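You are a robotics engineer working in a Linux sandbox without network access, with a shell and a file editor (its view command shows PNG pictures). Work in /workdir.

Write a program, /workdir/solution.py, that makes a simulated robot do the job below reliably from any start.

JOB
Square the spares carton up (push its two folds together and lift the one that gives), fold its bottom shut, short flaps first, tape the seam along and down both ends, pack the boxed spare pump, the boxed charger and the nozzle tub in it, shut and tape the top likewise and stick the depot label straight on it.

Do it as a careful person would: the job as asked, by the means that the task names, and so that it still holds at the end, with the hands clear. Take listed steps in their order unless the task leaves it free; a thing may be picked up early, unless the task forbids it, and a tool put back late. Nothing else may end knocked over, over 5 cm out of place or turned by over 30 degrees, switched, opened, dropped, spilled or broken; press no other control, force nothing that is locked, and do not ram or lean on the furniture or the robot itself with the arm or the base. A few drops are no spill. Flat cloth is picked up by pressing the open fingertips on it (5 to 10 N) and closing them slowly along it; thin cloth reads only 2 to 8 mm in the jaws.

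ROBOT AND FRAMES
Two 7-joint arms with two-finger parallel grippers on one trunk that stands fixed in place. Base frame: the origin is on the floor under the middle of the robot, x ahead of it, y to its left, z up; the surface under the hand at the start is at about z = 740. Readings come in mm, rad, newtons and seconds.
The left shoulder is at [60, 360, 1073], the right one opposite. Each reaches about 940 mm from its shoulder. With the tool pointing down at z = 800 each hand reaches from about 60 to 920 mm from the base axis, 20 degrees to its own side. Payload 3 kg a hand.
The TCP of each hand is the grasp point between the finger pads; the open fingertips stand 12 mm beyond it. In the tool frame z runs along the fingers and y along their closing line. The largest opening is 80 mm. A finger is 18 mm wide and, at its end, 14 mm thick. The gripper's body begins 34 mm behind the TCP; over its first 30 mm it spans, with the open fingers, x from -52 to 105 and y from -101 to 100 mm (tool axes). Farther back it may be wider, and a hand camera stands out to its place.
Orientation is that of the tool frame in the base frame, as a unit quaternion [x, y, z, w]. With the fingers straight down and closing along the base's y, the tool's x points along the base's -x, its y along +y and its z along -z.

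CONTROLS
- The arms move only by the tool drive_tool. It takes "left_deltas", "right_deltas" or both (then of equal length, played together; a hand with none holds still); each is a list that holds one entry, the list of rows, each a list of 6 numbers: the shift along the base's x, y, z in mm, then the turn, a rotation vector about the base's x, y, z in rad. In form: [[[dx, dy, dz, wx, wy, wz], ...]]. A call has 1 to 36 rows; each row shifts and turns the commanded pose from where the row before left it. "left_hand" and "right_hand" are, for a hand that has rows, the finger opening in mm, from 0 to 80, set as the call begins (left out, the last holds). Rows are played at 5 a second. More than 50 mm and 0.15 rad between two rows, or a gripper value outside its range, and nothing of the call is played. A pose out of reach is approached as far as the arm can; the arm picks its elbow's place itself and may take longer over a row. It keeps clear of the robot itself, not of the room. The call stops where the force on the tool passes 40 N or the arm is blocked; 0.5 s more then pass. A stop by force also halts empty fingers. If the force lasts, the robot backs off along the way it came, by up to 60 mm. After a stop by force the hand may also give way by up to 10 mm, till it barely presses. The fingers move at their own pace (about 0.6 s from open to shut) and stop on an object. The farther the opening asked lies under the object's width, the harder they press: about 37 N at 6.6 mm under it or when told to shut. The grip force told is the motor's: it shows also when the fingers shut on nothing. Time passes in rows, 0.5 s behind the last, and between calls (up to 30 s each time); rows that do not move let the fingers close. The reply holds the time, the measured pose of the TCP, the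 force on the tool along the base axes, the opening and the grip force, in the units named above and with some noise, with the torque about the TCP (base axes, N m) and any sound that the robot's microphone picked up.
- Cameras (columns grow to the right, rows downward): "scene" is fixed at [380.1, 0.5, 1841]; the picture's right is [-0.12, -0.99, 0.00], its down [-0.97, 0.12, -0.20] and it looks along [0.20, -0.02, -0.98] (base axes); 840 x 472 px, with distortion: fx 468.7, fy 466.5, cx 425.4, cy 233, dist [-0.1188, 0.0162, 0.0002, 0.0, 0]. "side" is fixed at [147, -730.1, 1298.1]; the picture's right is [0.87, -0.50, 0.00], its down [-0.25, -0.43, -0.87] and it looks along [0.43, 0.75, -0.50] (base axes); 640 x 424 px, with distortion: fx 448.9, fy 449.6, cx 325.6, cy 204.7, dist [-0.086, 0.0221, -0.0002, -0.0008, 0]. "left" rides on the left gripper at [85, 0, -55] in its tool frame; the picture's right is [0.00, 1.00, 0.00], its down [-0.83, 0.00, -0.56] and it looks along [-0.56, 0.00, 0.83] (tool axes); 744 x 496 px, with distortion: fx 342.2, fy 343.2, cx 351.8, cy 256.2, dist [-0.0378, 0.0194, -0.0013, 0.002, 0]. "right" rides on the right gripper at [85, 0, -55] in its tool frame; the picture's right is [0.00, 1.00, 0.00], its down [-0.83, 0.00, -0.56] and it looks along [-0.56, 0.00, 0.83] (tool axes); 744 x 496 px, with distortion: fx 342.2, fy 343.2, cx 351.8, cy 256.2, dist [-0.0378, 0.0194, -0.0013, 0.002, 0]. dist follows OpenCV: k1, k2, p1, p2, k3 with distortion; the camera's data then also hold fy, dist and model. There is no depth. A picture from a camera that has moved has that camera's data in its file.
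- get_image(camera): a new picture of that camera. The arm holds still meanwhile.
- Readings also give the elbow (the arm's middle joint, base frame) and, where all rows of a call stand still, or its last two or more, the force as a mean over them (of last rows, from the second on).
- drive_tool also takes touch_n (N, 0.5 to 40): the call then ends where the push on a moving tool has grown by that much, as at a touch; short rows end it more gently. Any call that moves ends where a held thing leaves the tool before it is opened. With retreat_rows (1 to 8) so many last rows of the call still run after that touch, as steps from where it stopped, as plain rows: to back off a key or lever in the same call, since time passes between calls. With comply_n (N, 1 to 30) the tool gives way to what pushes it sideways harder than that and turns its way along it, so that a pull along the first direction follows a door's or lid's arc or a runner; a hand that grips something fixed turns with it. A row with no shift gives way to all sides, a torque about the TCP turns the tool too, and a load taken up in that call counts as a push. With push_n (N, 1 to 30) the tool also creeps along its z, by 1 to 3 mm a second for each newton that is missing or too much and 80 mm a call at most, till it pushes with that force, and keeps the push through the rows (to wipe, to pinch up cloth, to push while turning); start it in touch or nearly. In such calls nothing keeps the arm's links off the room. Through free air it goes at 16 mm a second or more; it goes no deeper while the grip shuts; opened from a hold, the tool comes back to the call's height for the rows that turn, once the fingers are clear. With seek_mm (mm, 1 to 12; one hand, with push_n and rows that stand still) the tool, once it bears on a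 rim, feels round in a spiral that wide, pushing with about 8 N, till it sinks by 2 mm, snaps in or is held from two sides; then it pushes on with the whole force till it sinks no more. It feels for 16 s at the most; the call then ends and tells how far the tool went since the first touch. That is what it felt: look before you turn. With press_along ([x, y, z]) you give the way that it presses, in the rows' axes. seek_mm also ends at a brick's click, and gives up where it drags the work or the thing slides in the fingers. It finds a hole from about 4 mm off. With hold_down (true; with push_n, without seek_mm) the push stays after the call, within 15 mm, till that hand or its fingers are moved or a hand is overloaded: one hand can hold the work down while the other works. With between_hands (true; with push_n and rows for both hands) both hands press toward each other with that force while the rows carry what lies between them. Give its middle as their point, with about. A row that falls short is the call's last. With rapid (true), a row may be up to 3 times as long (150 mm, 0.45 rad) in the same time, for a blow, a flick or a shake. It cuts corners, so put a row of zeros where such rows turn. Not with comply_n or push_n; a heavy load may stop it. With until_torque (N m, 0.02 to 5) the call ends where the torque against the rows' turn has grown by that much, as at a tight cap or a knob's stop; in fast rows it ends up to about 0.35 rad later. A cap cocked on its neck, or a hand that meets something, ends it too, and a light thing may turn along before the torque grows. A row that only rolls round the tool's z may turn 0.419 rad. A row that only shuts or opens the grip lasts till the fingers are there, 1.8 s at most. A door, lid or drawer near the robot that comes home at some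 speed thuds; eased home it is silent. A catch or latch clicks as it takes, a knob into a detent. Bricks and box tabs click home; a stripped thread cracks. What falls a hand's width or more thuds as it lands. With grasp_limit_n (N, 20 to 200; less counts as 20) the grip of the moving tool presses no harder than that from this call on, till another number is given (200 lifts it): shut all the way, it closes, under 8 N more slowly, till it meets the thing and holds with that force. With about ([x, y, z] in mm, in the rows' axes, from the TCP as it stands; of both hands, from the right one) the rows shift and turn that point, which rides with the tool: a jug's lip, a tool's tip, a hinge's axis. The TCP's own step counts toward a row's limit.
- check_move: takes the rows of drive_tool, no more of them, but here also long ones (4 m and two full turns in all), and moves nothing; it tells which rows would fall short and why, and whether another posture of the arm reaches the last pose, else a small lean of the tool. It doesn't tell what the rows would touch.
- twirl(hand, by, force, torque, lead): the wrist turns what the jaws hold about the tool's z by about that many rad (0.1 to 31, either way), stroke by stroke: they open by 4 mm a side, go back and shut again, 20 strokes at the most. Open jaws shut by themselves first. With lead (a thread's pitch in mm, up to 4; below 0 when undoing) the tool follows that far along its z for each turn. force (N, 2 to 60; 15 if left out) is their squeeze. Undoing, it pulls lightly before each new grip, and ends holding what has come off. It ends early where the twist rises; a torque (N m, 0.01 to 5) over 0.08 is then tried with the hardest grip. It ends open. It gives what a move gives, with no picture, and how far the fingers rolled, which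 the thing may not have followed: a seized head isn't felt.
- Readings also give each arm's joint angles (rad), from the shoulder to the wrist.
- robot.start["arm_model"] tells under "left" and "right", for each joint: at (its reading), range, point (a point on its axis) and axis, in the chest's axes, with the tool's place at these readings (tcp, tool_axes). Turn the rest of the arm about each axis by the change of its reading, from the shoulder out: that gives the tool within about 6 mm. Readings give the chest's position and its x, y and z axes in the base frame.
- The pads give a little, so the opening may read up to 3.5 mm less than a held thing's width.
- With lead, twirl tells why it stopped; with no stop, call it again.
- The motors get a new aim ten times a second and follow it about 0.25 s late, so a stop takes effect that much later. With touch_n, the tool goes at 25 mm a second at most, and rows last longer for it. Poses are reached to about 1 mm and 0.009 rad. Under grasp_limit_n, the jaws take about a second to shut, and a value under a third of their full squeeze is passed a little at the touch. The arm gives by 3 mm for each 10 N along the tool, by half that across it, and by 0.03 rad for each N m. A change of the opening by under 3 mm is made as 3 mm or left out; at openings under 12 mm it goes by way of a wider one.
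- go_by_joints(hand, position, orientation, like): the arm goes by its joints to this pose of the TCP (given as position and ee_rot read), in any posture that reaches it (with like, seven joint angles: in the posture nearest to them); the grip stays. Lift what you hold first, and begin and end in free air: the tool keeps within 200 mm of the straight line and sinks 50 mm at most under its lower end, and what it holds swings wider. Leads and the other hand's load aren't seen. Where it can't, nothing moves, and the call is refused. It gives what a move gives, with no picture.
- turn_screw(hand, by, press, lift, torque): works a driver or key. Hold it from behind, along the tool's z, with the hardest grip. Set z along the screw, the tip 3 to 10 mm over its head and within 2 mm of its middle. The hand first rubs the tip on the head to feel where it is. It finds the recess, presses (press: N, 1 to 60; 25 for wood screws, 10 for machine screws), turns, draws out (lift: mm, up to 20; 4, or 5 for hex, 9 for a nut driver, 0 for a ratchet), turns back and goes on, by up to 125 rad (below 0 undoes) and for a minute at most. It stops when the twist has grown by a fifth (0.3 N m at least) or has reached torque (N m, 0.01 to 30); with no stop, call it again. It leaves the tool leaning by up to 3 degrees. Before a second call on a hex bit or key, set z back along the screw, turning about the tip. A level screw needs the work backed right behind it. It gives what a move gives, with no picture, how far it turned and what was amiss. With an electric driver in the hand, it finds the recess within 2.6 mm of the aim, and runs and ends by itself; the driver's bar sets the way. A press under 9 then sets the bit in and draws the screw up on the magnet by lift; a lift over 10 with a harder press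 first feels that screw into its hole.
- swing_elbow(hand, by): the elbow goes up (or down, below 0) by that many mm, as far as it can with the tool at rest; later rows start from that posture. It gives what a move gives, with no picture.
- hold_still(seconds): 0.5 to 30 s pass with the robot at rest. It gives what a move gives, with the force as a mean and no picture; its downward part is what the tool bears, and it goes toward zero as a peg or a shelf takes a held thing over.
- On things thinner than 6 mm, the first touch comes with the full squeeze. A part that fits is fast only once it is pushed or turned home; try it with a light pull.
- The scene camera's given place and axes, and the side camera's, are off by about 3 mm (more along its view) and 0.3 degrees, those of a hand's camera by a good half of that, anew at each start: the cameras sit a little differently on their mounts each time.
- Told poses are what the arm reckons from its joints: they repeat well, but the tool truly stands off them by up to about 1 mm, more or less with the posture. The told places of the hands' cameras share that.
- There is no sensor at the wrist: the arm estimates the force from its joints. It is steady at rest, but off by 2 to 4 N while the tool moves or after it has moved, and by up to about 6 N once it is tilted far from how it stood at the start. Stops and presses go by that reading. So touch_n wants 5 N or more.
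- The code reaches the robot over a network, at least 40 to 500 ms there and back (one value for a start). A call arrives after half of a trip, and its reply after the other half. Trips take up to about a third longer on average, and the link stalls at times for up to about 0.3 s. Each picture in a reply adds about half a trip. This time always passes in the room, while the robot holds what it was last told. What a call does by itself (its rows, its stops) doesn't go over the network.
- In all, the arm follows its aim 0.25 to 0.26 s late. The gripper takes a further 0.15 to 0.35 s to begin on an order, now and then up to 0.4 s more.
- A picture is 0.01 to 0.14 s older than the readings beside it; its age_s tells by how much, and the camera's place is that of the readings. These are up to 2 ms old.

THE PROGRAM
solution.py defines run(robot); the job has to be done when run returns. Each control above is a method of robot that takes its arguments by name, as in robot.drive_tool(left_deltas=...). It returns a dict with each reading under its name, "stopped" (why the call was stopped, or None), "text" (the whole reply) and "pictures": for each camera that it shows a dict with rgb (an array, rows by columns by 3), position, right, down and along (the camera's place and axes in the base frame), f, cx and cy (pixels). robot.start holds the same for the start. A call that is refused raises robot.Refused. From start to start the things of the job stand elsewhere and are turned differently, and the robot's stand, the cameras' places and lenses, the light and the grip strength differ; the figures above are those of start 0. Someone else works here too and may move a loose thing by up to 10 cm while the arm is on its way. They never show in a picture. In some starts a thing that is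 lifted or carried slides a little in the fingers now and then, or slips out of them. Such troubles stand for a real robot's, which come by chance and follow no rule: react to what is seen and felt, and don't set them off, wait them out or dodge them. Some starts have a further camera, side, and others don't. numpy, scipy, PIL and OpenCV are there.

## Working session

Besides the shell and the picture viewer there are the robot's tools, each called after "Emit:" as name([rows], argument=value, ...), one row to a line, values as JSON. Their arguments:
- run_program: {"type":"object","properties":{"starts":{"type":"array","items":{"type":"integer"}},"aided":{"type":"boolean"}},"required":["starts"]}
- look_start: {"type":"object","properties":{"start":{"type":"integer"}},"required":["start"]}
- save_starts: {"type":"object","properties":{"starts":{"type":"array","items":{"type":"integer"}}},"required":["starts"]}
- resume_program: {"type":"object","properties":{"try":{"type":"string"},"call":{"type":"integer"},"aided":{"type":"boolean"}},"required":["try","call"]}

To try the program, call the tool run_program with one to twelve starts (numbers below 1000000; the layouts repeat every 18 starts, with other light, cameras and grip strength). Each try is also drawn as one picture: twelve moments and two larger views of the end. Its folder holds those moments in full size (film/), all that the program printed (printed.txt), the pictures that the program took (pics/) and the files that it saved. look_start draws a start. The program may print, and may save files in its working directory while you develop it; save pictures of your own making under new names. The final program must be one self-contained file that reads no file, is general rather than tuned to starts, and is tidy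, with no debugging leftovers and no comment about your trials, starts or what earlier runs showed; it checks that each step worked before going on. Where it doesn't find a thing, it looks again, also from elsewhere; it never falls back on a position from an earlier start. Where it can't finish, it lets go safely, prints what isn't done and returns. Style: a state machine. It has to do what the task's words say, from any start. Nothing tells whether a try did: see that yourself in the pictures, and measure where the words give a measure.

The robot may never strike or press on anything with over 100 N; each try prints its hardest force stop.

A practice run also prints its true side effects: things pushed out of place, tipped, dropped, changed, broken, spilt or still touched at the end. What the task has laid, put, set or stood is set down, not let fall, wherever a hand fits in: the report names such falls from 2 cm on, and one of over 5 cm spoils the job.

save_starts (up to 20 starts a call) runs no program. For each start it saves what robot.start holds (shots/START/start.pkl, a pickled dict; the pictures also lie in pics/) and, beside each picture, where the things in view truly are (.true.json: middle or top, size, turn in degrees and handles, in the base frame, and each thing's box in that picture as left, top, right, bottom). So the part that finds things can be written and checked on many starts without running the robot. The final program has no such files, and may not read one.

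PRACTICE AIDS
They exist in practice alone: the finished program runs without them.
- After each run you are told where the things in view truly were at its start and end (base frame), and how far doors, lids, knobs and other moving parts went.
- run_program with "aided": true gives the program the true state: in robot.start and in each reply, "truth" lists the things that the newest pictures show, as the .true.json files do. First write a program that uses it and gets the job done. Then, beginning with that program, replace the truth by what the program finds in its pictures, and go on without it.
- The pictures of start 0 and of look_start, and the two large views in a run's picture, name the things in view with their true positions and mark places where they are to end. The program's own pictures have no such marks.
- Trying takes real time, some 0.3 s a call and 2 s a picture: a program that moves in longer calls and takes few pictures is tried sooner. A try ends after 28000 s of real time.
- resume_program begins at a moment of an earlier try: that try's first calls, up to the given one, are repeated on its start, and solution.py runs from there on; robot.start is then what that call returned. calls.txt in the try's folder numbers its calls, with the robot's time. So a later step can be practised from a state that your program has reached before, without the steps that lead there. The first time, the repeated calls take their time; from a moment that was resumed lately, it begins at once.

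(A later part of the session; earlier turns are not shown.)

View /workdir/tmp/m.png

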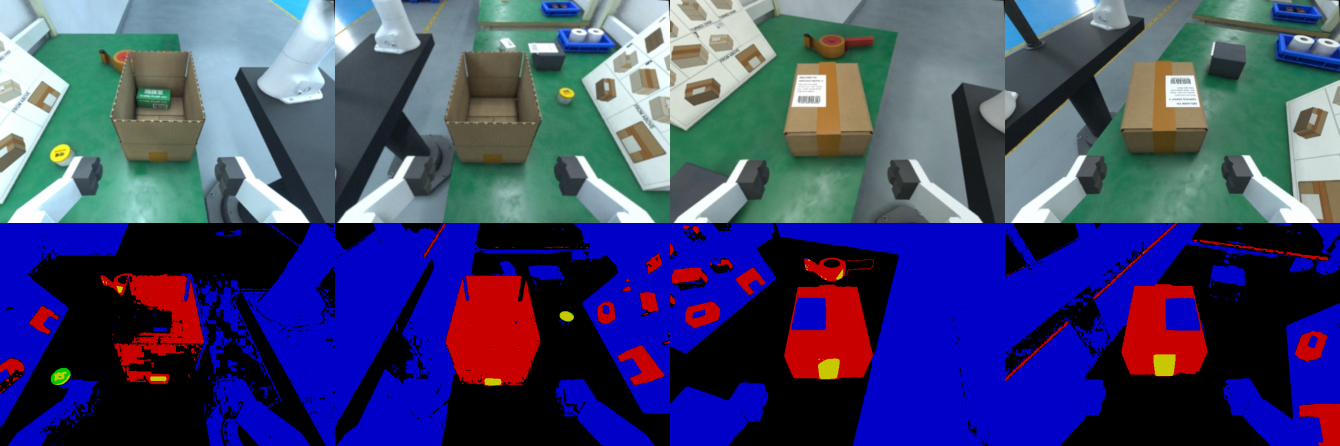

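```bash
cd /workdir && wc -l src/*.py && cat src/p1_geom.py src/p2_see.py
```

```text
   225 src/p1_geom.py
   315 src/p2_see.py
   164 src/p3_arms.py
   356 src/p4_plan.py
   822 src/p5_job.py
   108 src/tail.py
     7 src/x_a.py
   132 src/x_base.py
    13 src/x_tape.py
  2142 total
"""Square up, tape, pack, close and label the spares carton with two arms.

Lengths are in mm and angles in degrees; heights count from the table top.
A pose is a pair (position, rotation matrix) of a tool in the base frame.
"""
from collections import Counter
from contextlib import contextmanager, suppress
from dataclasses import dataclass, replace
from enum import Enum, auto
from itertools import product

import cv2
import numpy as np
from scipy.optimize import minimize
from scipy.spatial.transform import Rotation

# ---------------------------------------------------------------- geometry

TABLE = 740.0
AHEAD, LEFTWARD, UP = np.eye(3)
HANDS = ("left", "right")
SIDE = {"left": -1, "right": 1}


def vec(*values):
    return np.array(values, float)


def norm(v):
    return float(np.linalg.norm(v))


def unit(v):
    return np.asarray(v, float) / norm(v)


def cos(angle):
    return np.cos(np.radians(angle))


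def sin(angle):
    return np.sin(np.radians(angle))


def wrap(angle, period=360):
    return (angle + period / 2) % period - period / 2


def turn(axis, angle):
    return Rotation.from_rotvec(unit(axis) * np.radians(angle)).as_matrix()


def frame(z, x):
    """Tool axes with the fingers along z and the camera's side toward x."""
    z = unit(z)
    x = unit(x - z * (x @ z))
    return np.column_stack([x, np.cross(z, x), z])


def downward(yaw=0, pitch=0):
    """Fingers down, the camera behind the heading; a pitch over 0 lifts the camera."""
    return turn(UP, yaw) @ turn(LEFTWARD, pitch) @ frame(-UP, -AHEAD)


def pose_with(point, axes, tool_point):
    """The pose with these axes that brings a point of the tool to a point of the room."""
    return point - axes @ vec(*tool_point), axes


def shifted(pose, shift):
    return pose[0] + shift, pose[1]


def way_between(start, end):
    """Shift and rotation vector from one pose to another."""
    return np.r_[end[0] - start[0], Rotation.from_matrix(end[1] @ start[1].T).as_rotvec()]


def cuboid(xs, ys, zs):
    return np.array(list(product(xs, ys, zs)), float)


def drum(x, y, radius, zs):
    return np.array([(x + radius * cos(a), y + radius * sin(a), z)
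                     for a in range(0, 360, 15) for z in zs])


@dataclass(frozen=True)
class Spot:
    """A place on the table with a heading u, and v to its left; a fallen thing is rolled about u."""
    x: float
    y: float
    yaw: float = 0.0
    roll: int = 0

    @property
    def u(self):
        return vec(cos(self.yaw), sin(self.yaw), 0)

    @property
    def v(self):
        return vec(-sin(self.yaw), cos(self.yaw), 0)

    @property
    def axes(self):
        return np.column_stack([self.u, self.v, UP])

    def at(self, a=0.0, b=0.0, height=0.0):
        return vec(self.x, self.y, TABLE + height) + self.u * a + self.v * b

    def moved(self, a=0.0, b=0.0, yaw=0.0):
        return Spot(*self.at(a, b)[:2], self.yaw + yaw)

    def toward(self, other, share):
        return Spot(self.x + (other.x - self.x) * share, self.y + (other.y - self.y) * share,
                    self.yaw + (other.yaw - self.yaw) * share)

    def distance(self, other):
        return norm(self.at() - other.at())

    def to_room(self, points):
        return self.at() + points @ self.axes.T

    def to_own(self, points):
        return (points - self.at()) @ self.axes


def carried(pose, start, end):
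    """Where a pose comes to if it moves along with a thing from one spot to another."""
    return end.to_room(start.to_own(pose[0])), turn(UP, end.yaw - start.yaw) @ pose[1]


# ---------------------------------------------------------------- the things

HALF_LENGTH, HALF_WIDTH, WALL, FLAP = 123.5, 88.5, 101.0, 85.0
BOXES = {"pump": (110, 52, 46), "charger": (92, 48, 38), "tub": (49, 49, 38),
         "label": (114, 76, 75)}
ITEMS = ("pump", "charger", "tub")
GRIP_WIDTHS = {"pump": 52, "charger": 48, "tub": 47, "gun": 22}

GUN_RESTS = {0: (29, 0), 180: (26, 0), 90: (47, 8), -90: (52, 21)}  # roll: height, slope
GUN_HANDLE = cuboid((-153, -25), (-26, -5), (-14, 15))
GUN_HUB = drum(35, 10, 37, (25,))
GUN_ROLL = drum(35, 10, 55, (-24, 24))
GUN_PLATE = vec((-41, 25, -28), (65, 31, -28), (161, -44, -28), (149, -57, -28), (-41, -31, -28))
GUN_ROLLER = vec(141, -50.5, 0)
GUN_GRIP = vec(-44, -15.5, -3), downward(pitch=-17)


def lying_panels(spot, shear):
    """The four sides of the carton lying on the wall whose middle is the spot."""
    a, rise = 172 * cos(shear), 7 + 168 * sin(shear)
    half = 119.5 + 4 * sin(shear)
    folds = [(-half, 1), (half, 1), (half + a, rise), (a - half, rise)]
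    return [spot.to_room(np.array([(a, b, z) for a, z in (folds[i - 1], folds[i])
                                   for b in (-135, 135)])) for i in range(4)]


def standing_panels(spot, rim, short=0.0, near=0.0, far=0.0, skew=0.0):
    """Body and upper flaps of the standing carton; a flap's angle is 0 open and 90 shut."""
    a, b = HALF_LENGTH, HALF_WIDTH
    parts = [cuboid((-a, a), (-b, b), (0, rim))]
    for s, long in ((-1, near), (1, far)):
        parts.append(np.array([(x, s * (b - r * sin(long)), rim + r * cos(long))
                               for x in (4 - a, a - 4) for r in (0, FLAP)]))
        parts.append(np.array([(s * (a - r * sin(short)), y, rim - 4 + r * cos(short))
                               for y in (6 - b, b - 6) for r in (0, FLAP)]))
    shear = np.array([[1, 0, 0], [sin(skew), 1, 0], [0, 0, 1]])
    return [spot.to_room(part @ shear) for part in parts]


def gun_frame(spot):
    """Origin and axes of the tape gun that rests on the table."""
    height, slope = GUN_RESTS[spot.roll]
    return spot.at(height=height), spot.axes @ turn(LEFTWARD, -slope) @ turn(AHEAD, spot.roll)


def gun_parts(spot, *parts):
    origin, axes = gun_frame(spot)
    return [origin + part @ axes.T for part in parts]


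# ---------------------------------------------------------------- the robot's shape

SHOULDER = {"left": vec(60, 360, 1073), "right": vec(60, -360, 1073)}
UPPER_ARM, FOREARM, REACH = 327.0, 393.0, 708.0
HAND_BALLS = np.array(
    [(0, y, -51, 17) for y in range(-84, 85, 21)] + [(0, y, -76, 24) for y in range(-77, 78, 22)]
    + [(0, 0, z, 47) for z in (-130, -160, -195, -240)]
    + [(0, 70, -115, 25), (-38, 0, -58, 17), (-38, 0, -68, 17), (90, 0, -63, 21), (60, 0, -85, 12)],
    float)


def arm_joints(hand, pose):
    """Wrist and elbow of an arm at this pose, reckoned with the elbow up."""
    shoulder, z = SHOULDER[hand], pose[1][:, 2]
    wrist = flange = pose[0] - 207 * z
    for _ in range(3):
        span = min(norm(wrist - shoulder), UPPER_ARM + FOREARM - 1)
        along = unit(wrist - shoulder)
        foot = (UPPER_ARM ** 2 - FOREARM ** 2 + span ** 2) / (2 * span)
        lift = np.sqrt(max(UPPER_ARM ** 2 - foot ** 2, 0))
        elbow = shoulder + along * foot + frame(along, UP)[:, 0] * lift
        wrist = flange + 88 * frame(z, (elbow + shoulder) / 2 - flange)[:, 0]
    return wrist, elbow


def spare_reach(hand, pose):
    return REACH - norm(arm_joints(hand, pose)[0] - SHOULDER[hand])


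def arm_balls(hand, pose, opening):
    """Balls (x, y, z, radius) that fill the fingers, the hand and the forearm."""
    fingers = [(0, s * (opening / 2 + out), z, 9)
               for s in (-1, 1) for out, z in ((7, 3), (10, -12), (25, -28))]
    balls = np.vstack([HAND_BALLS, fingers])
    balls[:, :3] = pose[0] + balls[:, :3] @ pose[1].T
    wrist, elbow = arm_joints(hand, pose)
    back = unit(elbow - wrist)
    aside = unit(np.cross(wrist - pose[0], pose[1][:, 2]))
    forearm = [(*(wrist + aside * a + back * b), r) for a, b, r in (
        (0, 0, 50), (80, 0, 52), (90, 80, 30), (52, 180, 42), (0, 220, 60), (0, 300, 60))]
    return np.vstack([balls, forearm])


# ---------------------------------------------------------------- seeing

def without_glare(mask):
    """The mask with each patch filled out to its convex hull."""
    mask = mask.astype(np.uint8)
    for outline in cv2.findContours(mask, cv2.RETR_EXTERNAL, cv2.CHAIN_APPROX_SIMPLE)[0]:
        hull = cv2.convexHull(outline)
        if cv2.contourArea(outline) > 0.15 * cv2.contourArea(hull):
            cv2.fillConvexPoly(mask, hull, 1)
    return mask > 0


class View:
    """One undistorted picture with its camera and its colour classes."""

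    def __init__(self, picture):
        self.lens = np.array([[picture["f"], 0, picture["cx"]],
                              [0, picture.get("fy", picture["f"]), picture["cy"]], [0, 0, 1]])
        self.axes = np.array([picture[key] for key in ("right", "down", "along")], float)
        self.place = vec(*picture["position"])
        raw = np.ascontiguousarray(picture["rgb"], np.float32)
        dist = vec(*picture.get("dist", [0] * 5))
        self.rgb = cv2.GaussianBlur(cv2.undistort(raw, self.lens, dist), (0, 0), 0.7)
        inside = cv2.undistort(np.ones(raw.shape[:2], np.float32), self.lens, dist) > 0.99
        self.clear = cv2.erode(inside.astype(np.uint8), np.ones((5, 5), np.uint8))
        self.log = np.log(self.rgb + 4)
        red, green, blue = np.moveaxis(self.log, 2, 0)
        redness, yellowness, self.tone = red - green, green - blue, red - blue
        self.red = (redness > 0.45) & (yellowness < np.maximum(0.3, 0.55 * redness))
        self.yellow = without_glare((yellowness > np.where(green > 5.3, 0.55, 0.8))
                                    & (redness > -0.05) & (redness < np.minimum(0.3, yellowness / 3)))
        self.green = (redness < -0.2) & (yellowness > 0.03)
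        self.brown = (redness > 0.02) & (yellowness > 0.13) & (self.tone > 0.22) & ~self.red
        self.tape = self.brown & (self.tone > 0.8) & (redness > 0.22)
        self.card = self.brown & ~self.yellow & ~self.tape
        self.grey = (abs(redness) < 0.2) & (abs(yellowness) < 0.14)

    def project(self, points):
        rays = (points - self.place) @ self.axes.T
        rays[..., 2] = np.maximum(rays[..., 2], 5)
        return (rays / rays[..., 2:]) @ self.lens[:2].T

    def cover(self, solids):
        """The pixels that these convex solids, each given by its corners, cover."""
        mask = np.zeros(self.clear.shape, np.uint8)
        for corners in solids:
            if ((corners - self.place) @ self.axes[2]).max() > 5:
                hull = cv2.convexHull((self.project(corners) * 16).astype(np.int32))
                cv2.fillConvexPoly(mask, hull, 1, shift=4)
        return mask

    def hide(self, solids):
        self.clear &= 1 - self.cover(solids)

    def flatten(self, image, corner, row_step, column_step, shape):
        """Resample an image on a plane of the room."""
        plane = np.column_stack([column_step, row_step, corner - self.place])
        return cv2.warpPerspective(np.asarray(image, np.float32), self.lens @ self.axes @ plane,
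                                   shape[::-1], flags=cv2.INTER_LINEAR | cv2.WARP_INVERSE_MAP)

    def plan(self, image, spot, height, cells, grain):
        """An image as seen from above: rows run along the spot's u, columns along its v."""
        corner = spot.at(-cells * grain, -cells * grain, height)
        return self.flatten(image, corner, spot.u * grain, spot.v * grain, (2 * cells + 1,) * 2)

    def votes(self, mask):
        """1 in the mask, -1 outside it and 0 where the view is blocked."""
        return (mask * np.float32(2) - 1) * self.clear


def mount_error(view, pose, opening):
    """How far a hand's camera sits from its told place, in tool axes, by the pads' dark rims."""
    rim = [(9.2, z, 0.8, 0) for z in np.linspace(-3, 7, 12)]
    rim += [(7.2 - t, -6.9 - 0.96 * t, 0.55, -0.55) for t in np.linspace(0, 7, 12)]
    errors = cuboid(*[np.arange(-7, 7.1, 0.5)] * 3)
    light = cv2.GaussianBlur(view.log[:, :, 0], (0, 0), 2)

    def brightness(side):
        points = np.array([(9, s * (opening / 2 + y + side * dy), z + side * dz)
                           for y, z, dy, dz in rim for s in (-1, 1)])
        pixels = view.project(pose[0] + (points - errors[:, None]) @ pose[1].T)
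        return cv2.remap(light, pixels.astype(np.float32), None, cv2.INTER_LINEAR).mean(axis=1)

    contrast = brightness(1) - brightness(-1)
    return errors[contrast >= contrast.max() - 0.03].mean(axis=0)


def climb(score, guess, steps):
    """The numbers near the guess for which the score peaks."""
    best = vec(*guess)
    for scale in (1, -0.4):
        simplex = np.vstack([best, best + np.diag(steps) * scale])
        best = minimize(lambda numbers: -score(*numbers), best, method="Nelder-Mead", options=dict(
            initial_simplex=simplex, xatol=0.15, fatol=10, maxfev=80 * len(guess))).x
    return [float(number) for number in best]


def tally(votes, cover):
    return cv2.mean(votes, cover)[0] * cv2.countNonZero(cover)


def fit_outline(views, masks, model, guess, steps):
    """The numbers, sought from the guess, for which the model's outline best fills the masks."""
    votes = [view.votes(mask) for view, mask in zip(views, masks)]

    def score(*numbers):
        solids = model(*numbers)
        return sum(tally(v, view.cover(solids)) for view, v in zip(views, votes))

    return climb(score, guess, steps)


def filled(views, masks, solids):
    """The share of the solids' visible pixels, over all views, that lie in the masks."""
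    covers = [(view.cover(solids) & view.clear) > 0 for view in views]
    return sum(m[c].sum() for m, c in zip(masks, covers)) / (sum(c.sum() for c in covers) + 50)


def patch_mean(image, grain, length, width, a=0.0, b=0.0):
    """For each cell of a plan, the mean over a rectangle that lies (a, b) away from it."""
    size = [2 * int(side / grain / 2) + 1 for side in (width, length)]
    shift = np.float32([[1, 0, -b / grain], [0, 1, -a / grain]])
    return cv2.warpAffine(cv2.blur(image, size), shift, image.shape[1::-1])


def best_spot(rate, middle, yaws, cells, grain):
    """The spot, and its score, where the plans made by rate(spot) peak."""
    found = []
    for yaw in yaws:
        spot = replace(middle, yaw=float(yaw))
        _, score, _, (column, row) = cv2.minMaxLoc(rate(spot))
        found.append((spot.moved((row - cells) * grain, (column - cells) * grain), score))
    return max(found, key=lambda entry: entry[1])


def find_blob(views, height, patches, middle, span, yaws, grain):
    """Where some rectangles (masks, length, width, a, b) collect the most votes."""
    cells = int(span / grain)
    votes = [[view.votes(mask) for view, mask in zip(views, patch[0])] for patch in patches]

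    def rate(spot):
        plans = [sum(view.plan(v, spot, height, cells, grain) for view, v in zip(views, own))
                 for own in votes]
        return sum(patch_mean(plan.clip(-1, 1), grain, *patch[1:])
                   for plan, patch in zip(plans, patches)) / len(patches)

    return best_spot(rate, middle, yaws, cells, grain)


def find_table_edge(views):
    """The x of the table's near edge."""
    rows = sum(view.flatten(view.green, vec(200, -700, TABLE), 2 * AHEAD, 4 * LEFTWARD, (250, 260))
               for view in views).clip(0, 1).mean(axis=1)
    return 200.0 + 2 * int(np.argmax(rows > 0.25)) if rows.max() > 0.25 else None


def fit_lying(views, spot, shear):
    """Spot and shear angle of the lying carton, or None if it is not about there."""
    masks = [view.card for view in views]
    x, y, yaw, shear = fit_outline(
        views, masks, lambda x, y, yaw, shear: lying_panels(Spot(x, y, yaw), abs(shear)),
        (spot.x, spot.y, spot.yaw, shear), (8, 8, 2, 6))
    spot, shear = Spot(x, y, yaw), abs(shear)
    return (spot, shear) if filled(views, masks, lying_panels(spot, shear)) > 0.88 else None


def find_lying(views, middle):
    spot, score = find_blob(views, 10, [([view.card for view in views], 410, 270)],
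                            middle, 600, range(-150, -29, 5), 5)
    return fit_lying(views, spot.moved(-85), 2) if score > 0.4 else None


def find_gun(views, middle, span):
    """The tape gun's spot, on whichever side it rests."""
    reds = [view.red for view in views]
    heads = [view.red | view.tape | view.grey for view in views]
    handle, score = find_blob(views, 44, [(reds, 110, 18), (reds, 110, 12), (heads, 60, 80, 124)],
                              middle, span + 220, range(-120, 240, 5), 3)
    if score < 0.4:
        return None
    votes = [[view.votes(mask) for mask in (view.red, view.red | view.tape, view.grey)]
             for view in views]

    def likeness(spot):
        solids, total = gun_parts(spot, GUN_HANDLE, GUN_ROLL, GUN_PLATE), 0
        for view, own in zip(views, votes):
            grip, roll, plate = (view.cover([solid]) for solid in solids)
            if (view.place - solids[2][0]) @ gun_frame(spot)[1][:, 2] > 0:
                plate &= ~roll & ~grip
            total += sum(map(tally, own, (grip & ~roll & ~plate, roll & ~plate, plate)))
        return total

    def fitted(roll):
        offset = gun_parts(replace(handle, roll=roll), GUN_HANDLE)[0].mean(axis=0) - handle.at()
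        return Spot(*climb(lambda *place: likeness(Spot(*place, roll)),
                           (*(handle.at() - offset)[:2], handle.yaw), (6, 6, 3)), roll)

    spot = fitted(0)
    spot = Spot(*fit_outline(views, reds, lambda *place: gun_parts(Spot(*place), GUN_HANDLE, GUN_HUB),
                             (spot.x, spot.y, spot.yaw), (3, 3, 1.5)))
    if filled(views, reds, gun_parts(spot, GUN_HUB)) < 0.75:
        spot = max(map(fitted, GUN_RESTS), key=likeness)
    shares = [filled(views, masks, gun_parts(spot, part))
              for masks, part in ((reds, GUN_HANDLE), (heads, GUN_ROLL))]
    return spot if min(shares) > 0.55 else None


def find_tub(views, middle, span):
    masks = [view.yellow for view in views]
    width, _, height = BOXES["tub"]
    spot, score = find_blob(views, height, [(masks, 40, 40)], middle, span + 60, [0], 2)
    if score < 0.2:
        return None

    def lid(x, y):
        return [Spot(x, y).to_room(drum(0, 0, width / 2, (height - 8, height)))]

    x, y = fit_outline(views, masks, lid, (spot.x, spot.y), (3, 3))
    return Spot(x, y) if filled(views, masks, lid(x, y)) > 0.55 else None


def find_printed(view, name, middle, span, height):
    """The printed top of the pump's or the charger's box, or the label: (spot, score)."""
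    length, width, _ = BOXES[name]
    light = view.log[:, :, 0]

    def outline(spot, cells, grain):
        plan = cv2.GaussianBlur(view.plan(view.log, spot, height, cells, grain), (0, 0), 1 / grain)
        seen = view.plan(view.clear, spot, height, cells, grain)
        seen = (patch_mean(seen, grain, 8, 8) > 0.99)[:, :, None]
        along, across = (slope * seen / grain for slope in np.gradient(plan, axis=(0, 1)))
        sides = [patch_mean(along, grain, 0, width - 6, s * length / 2, 0) for s in (-1, 1)]
        sides += [patch_mean(across, grain, length - 6, 0, 0, s * width / 2) for s in (-1, 1)]
        steps = [np.linalg.norm(side, axis=2) for side in sides]
        return np.prod([step / (step + 0.04) for step in steps], axis=0) ** 0.25

    def printed(spot, cells, grain):
        plan = view.plan(light, spot, height, cells, grain)
        operation = cv2.MORPH_TOPHAT if name == "pump" else cv2.MORPH_BLACKHAT
        ink = np.minimum(cv2.morphologyEx(plan, operation, np.ones((5, 5), np.uint8)), 0.5)
        halves = [patch_mean(ink, grain, length * 0.35, width * 0.7, s * length * 0.18)
                  for s in (-1, 1)]
        ground = view.green if name == "pump" else view.grey & (light > 4.7)
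        ground = view.plan(ground & view.clear, spot, height, cells, grain)
        margin = sum(patch_mean(ground, grain, 4, width - 6, s * (length / 2 - 4), 0)
                     + patch_mean(ground, grain, length - 6, 4, 0, s * (width / 2 - 4))
                     for s in (-1, 1)) / 4
        return np.minimum(np.minimum(*halves) / 0.08, 1) * margin * outline(spot, cells, grain)

    cells = int(span + length) // 2
    spot, score = best_spot(lambda s: printed(s, cells, 2), middle, range(-90, 90, 4), cells, 2)
    window = np.zeros((281, 281), np.float32)
    window[132:149, 132:149] = 1
    spot, _ = best_spot(lambda s: outline(s, 140, 0.5) * window, spot,
                        spot.yaw + np.arange(-4, 4.1, 0.5), 140, 0.5)
    return spot, score


def find_thing(name, views, middle, span, height=None):
    """The spot of a named thing within a span of the middle, or None."""
    if name == "gun":
        return find_gun(views, middle, span)
    if name == "tub":
        return find_tub(views, middle, span)
    for view in views:
        spot, score = find_printed(view, name, middle, span, height or BOXES[name][2])
        if score > {"pump": 0.52, "charger": 0.74, "label": 0.4}[name]:
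            return spot
    return None


def fit_standing(views, spot, rim, flaps):
    """Spot and flap angles (short, near, far) of the standing carton, or None."""
    masks = [view.brown & ~view.yellow for view in views]

    def model(x, y, yaw, *angles):
        return standing_panels(Spot(x, y, yaw), rim, *np.clip(angles, -30, 90))

    x, y = fit_outline(views, masks, lambda *place: model(*place, spot.yaw, *flaps),
                       (spot.x, spot.y), (10, 10))
    x, y, yaw = fit_outline(views, masks, lambda *place: model(*place, *flaps),
                            (x, y, spot.yaw), (5, 5, 3))
    numbers = fit_outline(views, masks, model, (x, y, yaw, *flaps), (2, 2, 1, -12, -12, -12))
    if filled(views, masks, model(*numbers)) < 0.75:
        return None
    return Spot(*numbers[:3]), np.clip(numbers[3:], -30, 90)


def tape_cover(views, spot, rim):
    """How much deeper than the card's the seam's colour is, stretch by stretch, ends included."""
    def stretches(bs):
        return ([cuboid((-HALF_LENGTH,), bs, (rim - 26, rim - 8))]
                + [cuboid((a, a + 46), bs, (rim + 2,)) for a in range(-115, 115, 46)]
                + [cuboid((HALF_LENGTH,), bs, (rim - 26, rim - 8))])

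    def tones(view, bs):
        return vec(*[cv2.mean(view.tone, view.cover([spot.to_room(part)]))[0]
                     for part in stretches(bs)])

    left, right = (tones(view, (-10, 10)) - tones(view, (-70, -45)) for view in views)
    left[-1] = right[0] = 0
    return np.maximum(left, right)


def find_inside(view, name, carton):
    """An item's spot in the open carton, in the carton's own axes, or None."""
    length, width, height = BOXES[name]
    within = view.cover([carton.to_room(cuboid((-118, 118), (-83, 83), (height + 7,)))]) > 0
    pale = view.tone < 0.65 * np.percentile(view.tone[within], 60)
    mask = within & {"pump": pale, "charger": pale & ~without_glare(view.green & within),
                     "tub": view.yellow}[name]
    spot, score = find_blob([view], height + 7, [([mask], length - 4, width - 4)], carton, 170,
                            carton.yaw + np.arange(0, 180, 5), 2)
    return Spot(*carton.to_own(spot.at())[:2], spot.yaw - carton.yaw) if score > 0.15 else None
```

```bash
cd /workdir && cat src/p3_arms.py src/p4_plan.py
```

```text
# ---------------------------------------------------------------- moving

class Trouble(Exception):
    """A step did not go as it should."""


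class Stopped(Trouble):
    """A move was refused, stopped or fell short."""


class Dropped(Trouble):
    """A thing slipped out of the fingers."""


class Arms:
    """Drives the hands to absolute poses and keeps the latest readings."""

    def __init__(self, robot):
        self.robot = robot
        self.reply = robot.start
        self.heard = ""
        self.mount = {}
        self.held = {}
        self.trail = []
        self.aim = {}
        self.settle(*HANDS)

    def pose(self, hand):
        return (vec(*self.reply[hand + "_position"]),
                Rotation.from_quat(self.reply[hand + "_ee_rot"]).as_matrix())

    def force(self, hand):
        return vec(*self.reply[hand + "_contact_force"])

    def width(self, hand):
        return self.reply[hand + "_gripper_width"]

    def distance(self, hand, pose):
        """How far a hand is from a pose; a radian counts as 100 mm."""
        return norm(way_between(self.pose(hand), pose) * (1, 1, 1, 100, 100, 100))

    def settle(self, *hands):
        """Take the measured poses for the commanded ones."""
        self.aim.update({hand: self.pose(hand) for hand in hands})

    def call(self, control, **arguments):
        try:
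            self.reply = getattr(self.robot, control)(**arguments)
        except self.robot.Refused as refusal:
            raise Stopped(f"{control} was refused: {refusal}") from refusal
        self.heard += "".join(line for line in self.reply["text"].splitlines() if "heard" in line)
        stop = self.reply["stopped"]
        if stop:
            self.settle(*HANDS)
        for hand, name in list(self.held.items()):
            if self.width(hand) < GRIP_WIDTHS[name] / 2 or "left the tool" in str(stop):
                del self.held[hand]
                raise Dropped(f"the {name} slipped out of the {hand} hand")
        if stop:
            raise Stopped(stop)

    def move(self, left=None, right=None, step=35, swing=0.08, **options):
        """Take the hands together to a pose, or through lists of poses."""
        paths = {hand: path if isinstance(path, list) else [path]
                 for hand, path in zip(HANDS, (left, right)) if path is not None}
        self.play(paths, step, swing, **options)
        for hand, path in paths.items():
            for _ in range(2):
                if self.lags(hand) and self.distance(hand, path[-1]) < 60:
                    self.settle(hand)
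                    self.play({hand: path[-1:] * 4}, 4, 0.03)
            if self.lags(hand):
                self.settle(hand)
                raise Stopped(f"the {hand} hand fell short by {self.distance(hand, path[-1]):.0f} mm")

    def lags(self, hand):
        miss = way_between(self.pose(hand), self.aim[hand])
        return norm(miss[:3]) > 7 + 0.6 * norm(self.force(hand)) or norm(miss[3:]) > 0.17

    def play(self, paths, step, swing, **options):
        rows = {hand: [] for hand in paths}
        for index in range(max(map(len, paths.values()))):
            legs = {hand: way_between(self.aim[hand], path[min(index, len(path) - 1)])
                    for hand, path in paths.items()}
            count = 1 + int(max(max(norm(leg[:3]) / step, norm(leg[3:]) / swing)
                                for leg in legs.values()))
            for _ in range(count):
                for hand, leg in legs.items():
                    row, (place, axes) = leg / count, self.aim[hand]
                    rows[hand].append(row.tolist())
                    self.aim[hand] = place + row[:3], Rotation.from_rotvec(row[3:]).as_matrix() @ axes
                self.trail.append(dict(self.aim))
        for begin in range(0, max(map(len, rows.values())), 36):
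            self.call("drive_tool", **options,
                      **{hand + "_deltas": [rows[hand][begin:begin + 36]] for hand in paths})

    @contextmanager
    def carrying(self):
        """After a trouble in this block, what is still held goes back the way it came."""
        self.trail = [dict(self.aim)]
        try:
            yield
        except Dropped:
            raise
        except Trouble:
            reached = np.argmin([sum(self.distance(hand, aims[hand]) for hand in HANDS)
                                 for aims in self.trail])
            self.move_both([(aims["left"], aims["right"]) for aims in self.trail[reached::-1]],
                           step=45, swing=0.12)
            raise

    def move_both(self, pairs, **options):
        self.move(*map(list, zip(*pairs)), **options)

    def move_one(self, hand, path, opening=None, **options):
        if opening is not None:
            options[hand + "_hand"] = float(opening)
        self.move(**{hand: path}, **options)

    def grip(self, hand, opening, limit=200):
        """Set the fingers and give the opening that they come to."""
        self.held.pop(hand, None)
        self.move_one(hand, self.aim[hand], opening, grasp_limit_n=limit)
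        self.pause()
        return self.width(hand)

    def take(self, hand, name, limit=200):
        """Shut the fingers on a thing."""
        if abs(self.grip(hand, 0, limit) / GRIP_WIDTHS[name] - 1) > 0.25:
            raise Trouble(f"the fingers missed the {name}")
        self.held[hand] = name

    def pause(self):
        self.call("hold_still", seconds=0.5)

    def travel(self, hand, pose, posture):
        """Go by the joints, through free air, to a pose in the posture nearest to this one."""
        self.call("go_by_joints", hand=hand, position=pose[0].tolist(), like=list(posture),
                  orientation=Rotation.from_matrix(pose[1]).as_quat().tolist())
        self.aim[hand] = pose

    def look(self, hand):
        """A view from a hand's camera, with its fingers, its load and the other arm blanked out."""
        view = View(self.robot.get_image(camera=hand)["pictures"][hand])
        place, axes = self.pose(hand)
        if hand not in self.mount:
            self.mount[hand] = mount_error(view, (place, axes), self.width(hand))
        view.place += axes @ self.mount[hand]
        for s in (-1, 1):
            tip, knee, root = (cuboid((-x, x), s * (self.width(hand) / 2 + vec(*ys)), (z,))
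                               for x, ys, z in ((11, (-1, 16), 13), (11, (-1, 24), -12),
                                                (16, (8, 50), -40)))
            view.hide([place + np.vstack(part) @ axes.T for part in ((tip, knee), (knee, root))])
        if self.held.get(hand) in ITEMS:
            length, width, height = BOXES[self.held[hand]]
            load = cuboid(vec(-1, 1) * (length / 2 + 16), vec(-1, 1) * width / 2, (-14, height))
            view.hide([place + load @ axes.T])
        other = HANDS[hand == "left"]
        cube = cuboid(*[(-1, 1)] * 3)
        view.hide([ball[:3] + ball[3] * cube
                   for ball in arm_balls(other, self.pose(other), self.width(other))])
        return view


# ---------------------------------------------------------------- poses of the hands

POSTURE_DOWN = (0.1, 0.0, 0.0, 2.1, 0.0, 1.0, 0.1)
POSTURE_FLIPPED = (0.2, 0.6, 0.0, 1.2, 0.0, 0.8, -3.0)
POSTURE_AT_END = {"left": (-0.16, 0.2, 0.45, 2.24, 1.6, 1.1, 0.6),
                  "right": (-0.02, 0.2, -0.13, 2.3, 1.35, 1.45, 0.5)}
POSTURE_OVER_GUN = (-1.75, 0.6, 1.5, 2.05, -0.65, 0.9, 0.0)

TALL_RIM, LOW_RIM = FLAP + WALL, WALL + 1
OVER_FLAPS = 247


def survey_pose(x, y, height=480):
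    return pose_with(vec(x, y, TABLE + height), downward(pitch=25), (85, 0, -55))


def top_pose(hand, spot, a, height, lean=0, b=0, corner=0):
    """Fingertips down at a point, the camera outward; a lean over 0 tips the hand outward."""
    out = SIDE[hand] * spot.u
    return pose_with(spot.at(a, b, height), frame(-UP * cos(lean) - out * sin(lean), out),
                     (corner, 0, 12))


def fold_poses(spot, gap, height, lift=0):
    """The hands at the two folds of the flat carton."""
    return (top_pose("left", spot, -121 - gap, height, corner=-9),
            top_pose("right", spot, 292 + gap, height + 1 + lift, lean=-12, corner=-9))


def backstop_pose(spot, shear, gap=0, height=2):
    """The left hand behind the left fold, giving room to the wall that rises there."""
    wall = -120 + (52 * cos(shear) - 3.5) / sin(shear)
    return top_pose("left", spot, min(-129, wall - 52) - gap, height)


def straddle_pose(spot, shear, out=0, up=0):
    """The right hand with its open fingers on both walls of the rising fold."""
    axes = frame(-UP * cos(15) - spot.u * sin(15), -spot.v)
    return pose_with(spot.at(117 + 170 * cos(shear) + out, 0, 170 * sin(shear) - 13.7 + up),
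                     axes, (0, -40, 12))


def end_pose(hand, spot, out, height, b=0, lean=17):
    """Fingers pointing at the carton from this hand's end, the lower edge of their tips given."""
    s = SIDE[hand]
    return pose_with(spot.at(s * out, b, height),
                     frame(-s * spot.u * cos(lean) - UP * sin(lean), UP), (-9, 0, 12))


def clamp_poses(spot, height, roll, half, lean):
    """Both hands' fingertips half a span from a point, rolled about the line between them."""
    side, edge = UP * cos(roll) + spot.v * sin(roll), 9 * np.sign(lean)
    return tuple(pose_with(spot.at(s * half, 0, height) + side * edge,
                           frame(-s * spot.u * cos(lean) - side * sin(lean), side), (edge, 0, 12))
                 for s in (-1, 1))


def sheared_clamp(spot, shear, gap, rise=0):
    """Both hands at the end walls of the lying carton."""
    slope = cos(shear) / sin(shear)
    return clamp_poses(spot.moved(131 * cos(shear) + 6.5 * slope, -4), 3 + 131 * sin(shear) + rise,
                       -45, 120 + 3.5 / sin(shear) + 25.5 * slope + gap, 14)


def stood_clamp(spot, gap, rise=0):
    """The same hold once the carton stands bottom up."""
    return clamp_poses(spot.moved(0, 45.5), 139.5 + rise, 45, HALF_LENGTH + gap, 14)


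def turning_clamp(spot, height, roll, gap):
    return clamp_poses(spot, height, roll, HALF_LENGTH + gap, 14 * cos(roll))


def gun_grasp(spot):
    return gun_parts(spot, GUN_GRIP[0])[0], spot.axes @ GUN_GRIP[1]


def gun_axes(spot, slant):
    """The gun on edge over the seam: level at a slant of 90 and nose down at 180."""
    return np.column_stack([UP * cos(slant) + spot.u * sin(slant),
                            UP * sin(slant) - spot.u * cos(slant), -spot.v])


def taping_pose(spot, a, height, slant, grip=GUN_GRIP):
    """The right hand's pose that has the middle of the gun's roller at this point."""
    axes = gun_axes(spot, slant)
    return spot.at(a, 0, height) + axes @ (grip[0] - GUN_ROLLER), axes @ grip[1]


def gun_route(home, carton):
    """From over the gun's place to the carton's right end, the way round that the wrist allows."""
    return [shifted(gun_grasp(home), UP * 60), shifted(gun_grasp(replace(home, yaw=60)), UP * 115),
            taping_pose(carton.moved(260, 60, -55), 0, 80, 185), taping_pose(carton, 210, 82, 185)]


def inside_pose(carton, a, height, lean=0):
    """A hand in or over the open carton, which has room for it only this way round."""
    return carton.at(a, 17, height), turn(carton.v, -lean) @ downward(carton.yaw + 90, 8)


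def crossed_pose(spot, a, b, height, lean=8):
    """The left hand reaching over the gun, turned so that its camera clears the roll."""
    return top_pose("left", spot.moved(a, b, 40), 0, height, lean, corner=9 * np.sign(lean))


def pinch_pose(spot, a, height, dip, b=0):
    """Fingers dipping along the spot's heading, one above the other."""
    return spot.at(a, b, height), frame(spot.u * cos(dip) - UP * sin(dip), spot.v)


def label_pinch(spot, back=0, up=0):
    """The left hand at the end of the label that stands out of the feeder."""
    length, _, height = BOXES["label"]
    return pinch_pose(spot, 6 - length / 2 - back, height + 9 + up, 40)


# ---------------------------------------------------------------- finding room

@dataclass(frozen=True)
class Block:
    """An upright block on the table, grown sideways by a radius."""
    spot: Spot
    half_length: float
    half_width: float
    height: float
    radius: float = 0.0

    def gap(self, balls):
        own = self.spot.to_own(balls[:, :3])
        beyond = abs(own[:, :2]) - (self.half_length, self.half_width)
        aside = (np.linalg.norm(np.maximum(beyond, 0), axis=1)
                 + np.minimum(beyond.max(axis=1), 0) - self.radius)
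        above = own[:, 2] - self.height
        outside = np.hypot(np.maximum(aside, 0), np.maximum(above, 0))
        return float((outside + np.minimum(np.maximum(aside, above), 0) - balls[:, 3]).min())

    def foot(self):
        """Balls along the block's foot line."""
        ring = [(a, b) for t in np.linspace(-1, 1, 9) for s in (-1, 1) for a, b in ((t, s), (s, t))]
        return np.array([(*self.spot.at(a * self.half_length, b * self.half_width), self.radius)
                         for a, b in ring])


def blocks_of(things, without=()):
    blocks = []
    for name, spot in things.items():
        if name in without:
            continue
        if name == "gun":
            side, height = cos(spot.roll), 2 * GUN_RESTS[spot.roll][0]
            blocks += [Block(spot.moved(-89, -15.5 * side), 65, 11, 45),
                       Block(spot.moved(35, 10 * side), 0, 0, height, 55),
                       Block(spot.moved(105, -32 * side, -27 * side), 42, 0, height - 3, 16)]
        elif name == "board":
            blocks.append(Block(spot.moved(85), 50, 350, 110))
        elif name == "tub":
            blocks.append(Block(spot, 0, 0, BOXES[name][2], BOXES[name][0] / 2))
        else:
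            length, width, height = BOXES[name]
            blocks.append(Block(spot, length / 2, width / 2, height))
        if name == "label":
            blocks.append(Block(spot.moved(26), 59, 60, 76))
    return blocks


def flat_block(spot):
    return Block(spot.moved(85), 206, 136, 14)


def standing_block(spot, height):
    return Block(spot, HALF_LENGTH, HALF_WIDTH, height)


def leeway(blocks, hand, pose, opening):
    """The lesser of an arm's gap to the blocks and its spare reach."""
    balls = arm_balls(hand, pose, opening)
    return min([block.gap(balls) for block in blocks] + [spare_reach(hand, pose)])


def pair_leeways(blocks, pairs, opening):
    return [leeway(blocks, hand, pose, opening) for pair in pairs for hand, pose in zip(HANDS, pair)]


def crowding(gaps, wanted=15):
    """A cost that grows as gaps shrink under the wanted size."""
    return float((np.maximum(wanted - np.array(gaps), 0) ** 2).sum())


def feet_of(blocks):
    return np.vstack([block.foot() for block in blocks])


def spots_around(x, y, yaw, xs, ys):
    return [Spot(x + dx, y + dy, yaw) for dx in xs for dy in ys]


def work_x(edge):
    return max(edge + 112, 535)


def plan_flat(things, edge, start):
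    """A path for the flat carton to a spot square to the robot, with room at both folds."""
    blocks = blocks_of(things)
    feet = feet_of(blocks)

    def flat_gap(spot):
        return replace(flat_block(spot), height=500).gap(feet)

    def goal_cost(spot):
        pairs = [fold_poses(spot, 12, 2), sheared_clamp(spot, 55, 20), sheared_clamp(spot, 90, 0),
                 (backstop_pose(spot, 90, 5), straddle_pose(spot, 10, 15, 6))]
        return (crowding(pair_leeways(blocks, pairs, 50) + [flat_gap(spot) - 10])
                + 0.3 * abs(spot.x - work_x(edge) - 10) + 0.1 * abs(spot.y + 110))

    goal = min(spots_around(edge, -110, -90, range(100, 201, 20), range(-140, 141, 10)), key=goal_cost)

    def path(via):
        return [a.toward(b, k / 8) for a, b in ((start, via), (via, goal)) for k in range(1, 9)]

    def path_cost(via):
        return (crowding([flat_gap(spot) for spot in path(via)])
                + 0.1 * (start.distance(via) + via.distance(goal)))

    vias = [Spot(x, (start.y + goal.y) / 2 + dy, start.toward(goal, share).yaw)
            for x in np.arange(edge + 90, max(start.x, goal.x) + 1, 15)
            for dy in range(-60, 61, 15) for share in (0.5, 0.25, 0.75, 0, 1)]
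    return path(min(vias, key=path_cost))


def wrist_play(spot, rim):
    """Degrees left to the right wrist's stop where the tape begins; a carton askew gives more."""
    return 4 + 0.63 * (spot.yaw + 90) - 0.075 * (spot.y + 130) - 0.13 * (TALL_RIM - rim)


def plan_standing(things, edge, rim, here=None):
    """Where the carton is to stand, with room for the next work on it; here, if that will do."""
    blocks = blocks_of(things)
    feet = feet_of(blocks)
    packing = rim == LOW_RIM and "tub" in things
    if packing:
        errands = [plan_grasp(name, things[name], blocks_of(things, ITEMS[:k + 1]))
                   for k, name in enumerate(ITEMS) if name in things]
    else:
        errands = [Grasp("right", shifted(gun_grasp(things["gun"]), LEFTWARD * 70))]
        if rim == LOW_RIM:
            errands.append(Grasp("left", label_pinch(things["label"], 36)))
    busy = np.vstack([arm_balls(errand.hand, errand.pose, 76) for errand in errands])

    def cost(spot):
        pairs = [turning_clamp(spot, rim - 26, 0, gap) for gap in (-7, 18)]
        if rim == TALL_RIM:
            pairs = [hold for gap in (-7, 18) for hold in (
                stood_clamp(spot, gap), turning_clamp(spot, 111, -180, gap))]
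        carton = standing_block(spot, TALL_RIM if packing else rim + 40)
        gaps = [carton.gap(feet) - 15, carton.gap(busy) - 10, carton.foot()[:, 0].min() - edge + 5]
        if packing:
            gaps += [spare_reach(errand.hand, inside_pose(spot, 0, OVER_FLAPS)) - 5 for errand in errands]
        else:
            pairs += [(crossed_pose(spot, 0, *place), taping_pose(spot, -140, rim - 58, 118))
                      for place in ((20, rim + 163), (0, rim - 8, -8))]
            gaps += [3 * wrist_play(spot, rim) - 18, -45 - spot.yaw]
        return (crowding(gaps + pair_leeways(blocks, pairs, 60))
                + 0.5 * abs(spot.x - work_x(edge)) + 0.2 * abs(spot.y + 170))

    best = min((spot for yaw in (-68, -80, -90) for spot in spots_around(
        edge, -170, yaw, range(110, 190, 15), range(-90, 91, 15))), key=cost)
    return here if here and cost(here) < cost(best) + 80 else best


@dataclass(frozen=True)
class Grasp:
    """A way to take a thing, with the room that the arm has there and the hand's heading."""
    hand: str
    pose: tuple
    gap: float = 0.0
    yaw: float = 0.0


def plan_grasp(name, spot, blocks):
    """The best way to take an item from above, so that it can be lifted into the carton."""
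    ways = []
    yaws, alongs, rolls = (((spot.yaw, spot.yaw + 180), (0, 8, 16, -6), (0, -12, 12))
                           if name != "tub" else (range(0, 360, 20), (0,), (0,)))
    for hand, yaw, along, roll in product(HANDS, yaws, alongs, rolls):
        easy = 60 * SIDE[hand]
        heading = replace(spot, yaw=wrap(yaw - easy) + easy)
        if abs(heading.yaw - easy) < 135:
            pose = (heading.at(along, 0, BOXES[name][2] - 6),
                    turn(heading.u, roll) @ downward(heading.yaw, 8))
            gap = min(leeway(blocks, hand, pose, 76), spare_reach(hand, shifted(pose, UP * 210)) + 10)
            cost = (crowding([gap], 20) + 0.05 * abs(heading.yaw) + 2 * abs(along) + 8 * abs(roll)
                    + 30 * (SIDE[hand] * (spot.y + 60) > 0))
            ways.append((cost, Grasp(hand, pose, gap, heading.yaw)))
    return min(ways, key=lambda way: way[0])[1]


def plan_push(name, spot, grasp, blocks, edge):
    """Poses from and to which shut fingers push a hemmed-in item free, and where it ends."""
    length, width, height = BOXES[name]
    ways = []
    for slew, far in product((0, 90, 180, 270), (40, 65, 90, 120)):
        way = replace(spot, yaw=grasp.yaw + slew)
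        goal = replace(way.moved(far), yaw=spot.yaw)
        feet = feet_of(blocks_of({name: goal}))
        gaps = [plan_grasp(name, goal, blocks).gap - 5, goal.x - edge - 40]
        gaps += [block.gap(feet) for block in blocks]
        back = (width if slew % 180 else length) / 2 + 12
        for yaw in grasp.yaw + vec(-180, -90, 0, 90, 180):
            if abs(yaw - 60 * SIDE[grasp.hand]) < 135:
                poses = [(way.at(a - back, 0, height - 6), downward(yaw)) for a in (-16, far / 2, far)]
                room = min(leeway(blocks, grasp.hand, pose, 0) for pose in poses)
                ways.append((crowding(gaps + [room] * 3) + far / 5 + abs(yaw - grasp.yaw) / 5,
                             [Grasp(grasp.hand, pose, room, yaw) for pose in poses[::2]] + [goal]))
    return min(ways, key=lambda way: way[0])[1]


def plan_gun_shift(spot, goal, blocks):
    """The best way to take the fallen gun from above, so that it can be carried to the goal."""
    ways = []
    easy = 45 - (goal.yaw - spot.yaw) / 2
    for flip, pitch, along in product((0, 180), (0, -17, 17, -35, 35), (-56, -85)):
        yaw = wrap(spot.yaw + flip - easy) + easy
        pose = spot.at(along, -15.5 * cos(spot.roll), 26), downward(yaw, pitch)
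        gap = min(leeway(blocks, "right", end, 60) for end in (pose, carried(pose, spot, goal)))
        cost = crowding([gap], 20) + crowding([-abs(yaw - easy)], -80) + abs(pitch) / 2 - along
        ways.append((cost, Grasp("right", pose, gap, yaw)))
    return min(ways, key=lambda way: way[0])[1]


def plan_far_grasp(spot, blocks):
    """The best way to take the tub with the arm stretched out."""
    ways = []
    for hand, tilt, slew, roll, short in product(HANDS, (20, 32, 45), (0, -10, 10, -25, 25),
                                                 (0, -12, 12), (0, 6, 11)):
        out = turn(UP, slew) @ unit((spot.at() - SHOULDER[hand]) * (1, 1, 0))
        pose = (spot.at(height=28) - out * short,
                turn(out, roll) @ frame(out * sin(tilt) - UP * cos(tilt), out))
        gaps = [leeway(blocks, hand, pose, 72), spare_reach(hand, pose)]
        ways.append((crowding(gaps) + 0.2 * (tilt + abs(slew)) + 2 * abs(roll) + 2 * short,
                     Grasp(hand, pose)))
    return min(ways, key=lambda way: way[0])[1]


def plan_tub_spot(tub, blocks, avoid):
    """The free spot nearest to the tub from which it can be packed with ease."""
    spots = [Spot(tub.x + dx, tub.y + dy) for dx in range(-300, 1, 25) for dy in range(-400, 301, 25)]
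    for spot in sorted(spots, key=tub.distance):
        way = np.array([(*tub.toward(spot, k / 10).at(height=40), 25) for k in range(2, 11)])
        foot = np.array([(*spot.at(), 25)])
        if (min(block.gap(foot) for block in blocks + avoid) > 25
                and min(block.gap(way) for block in blocks) > 5
                and plan_grasp("tub", spot, blocks).gap > 20):
            return spot
    return None
```

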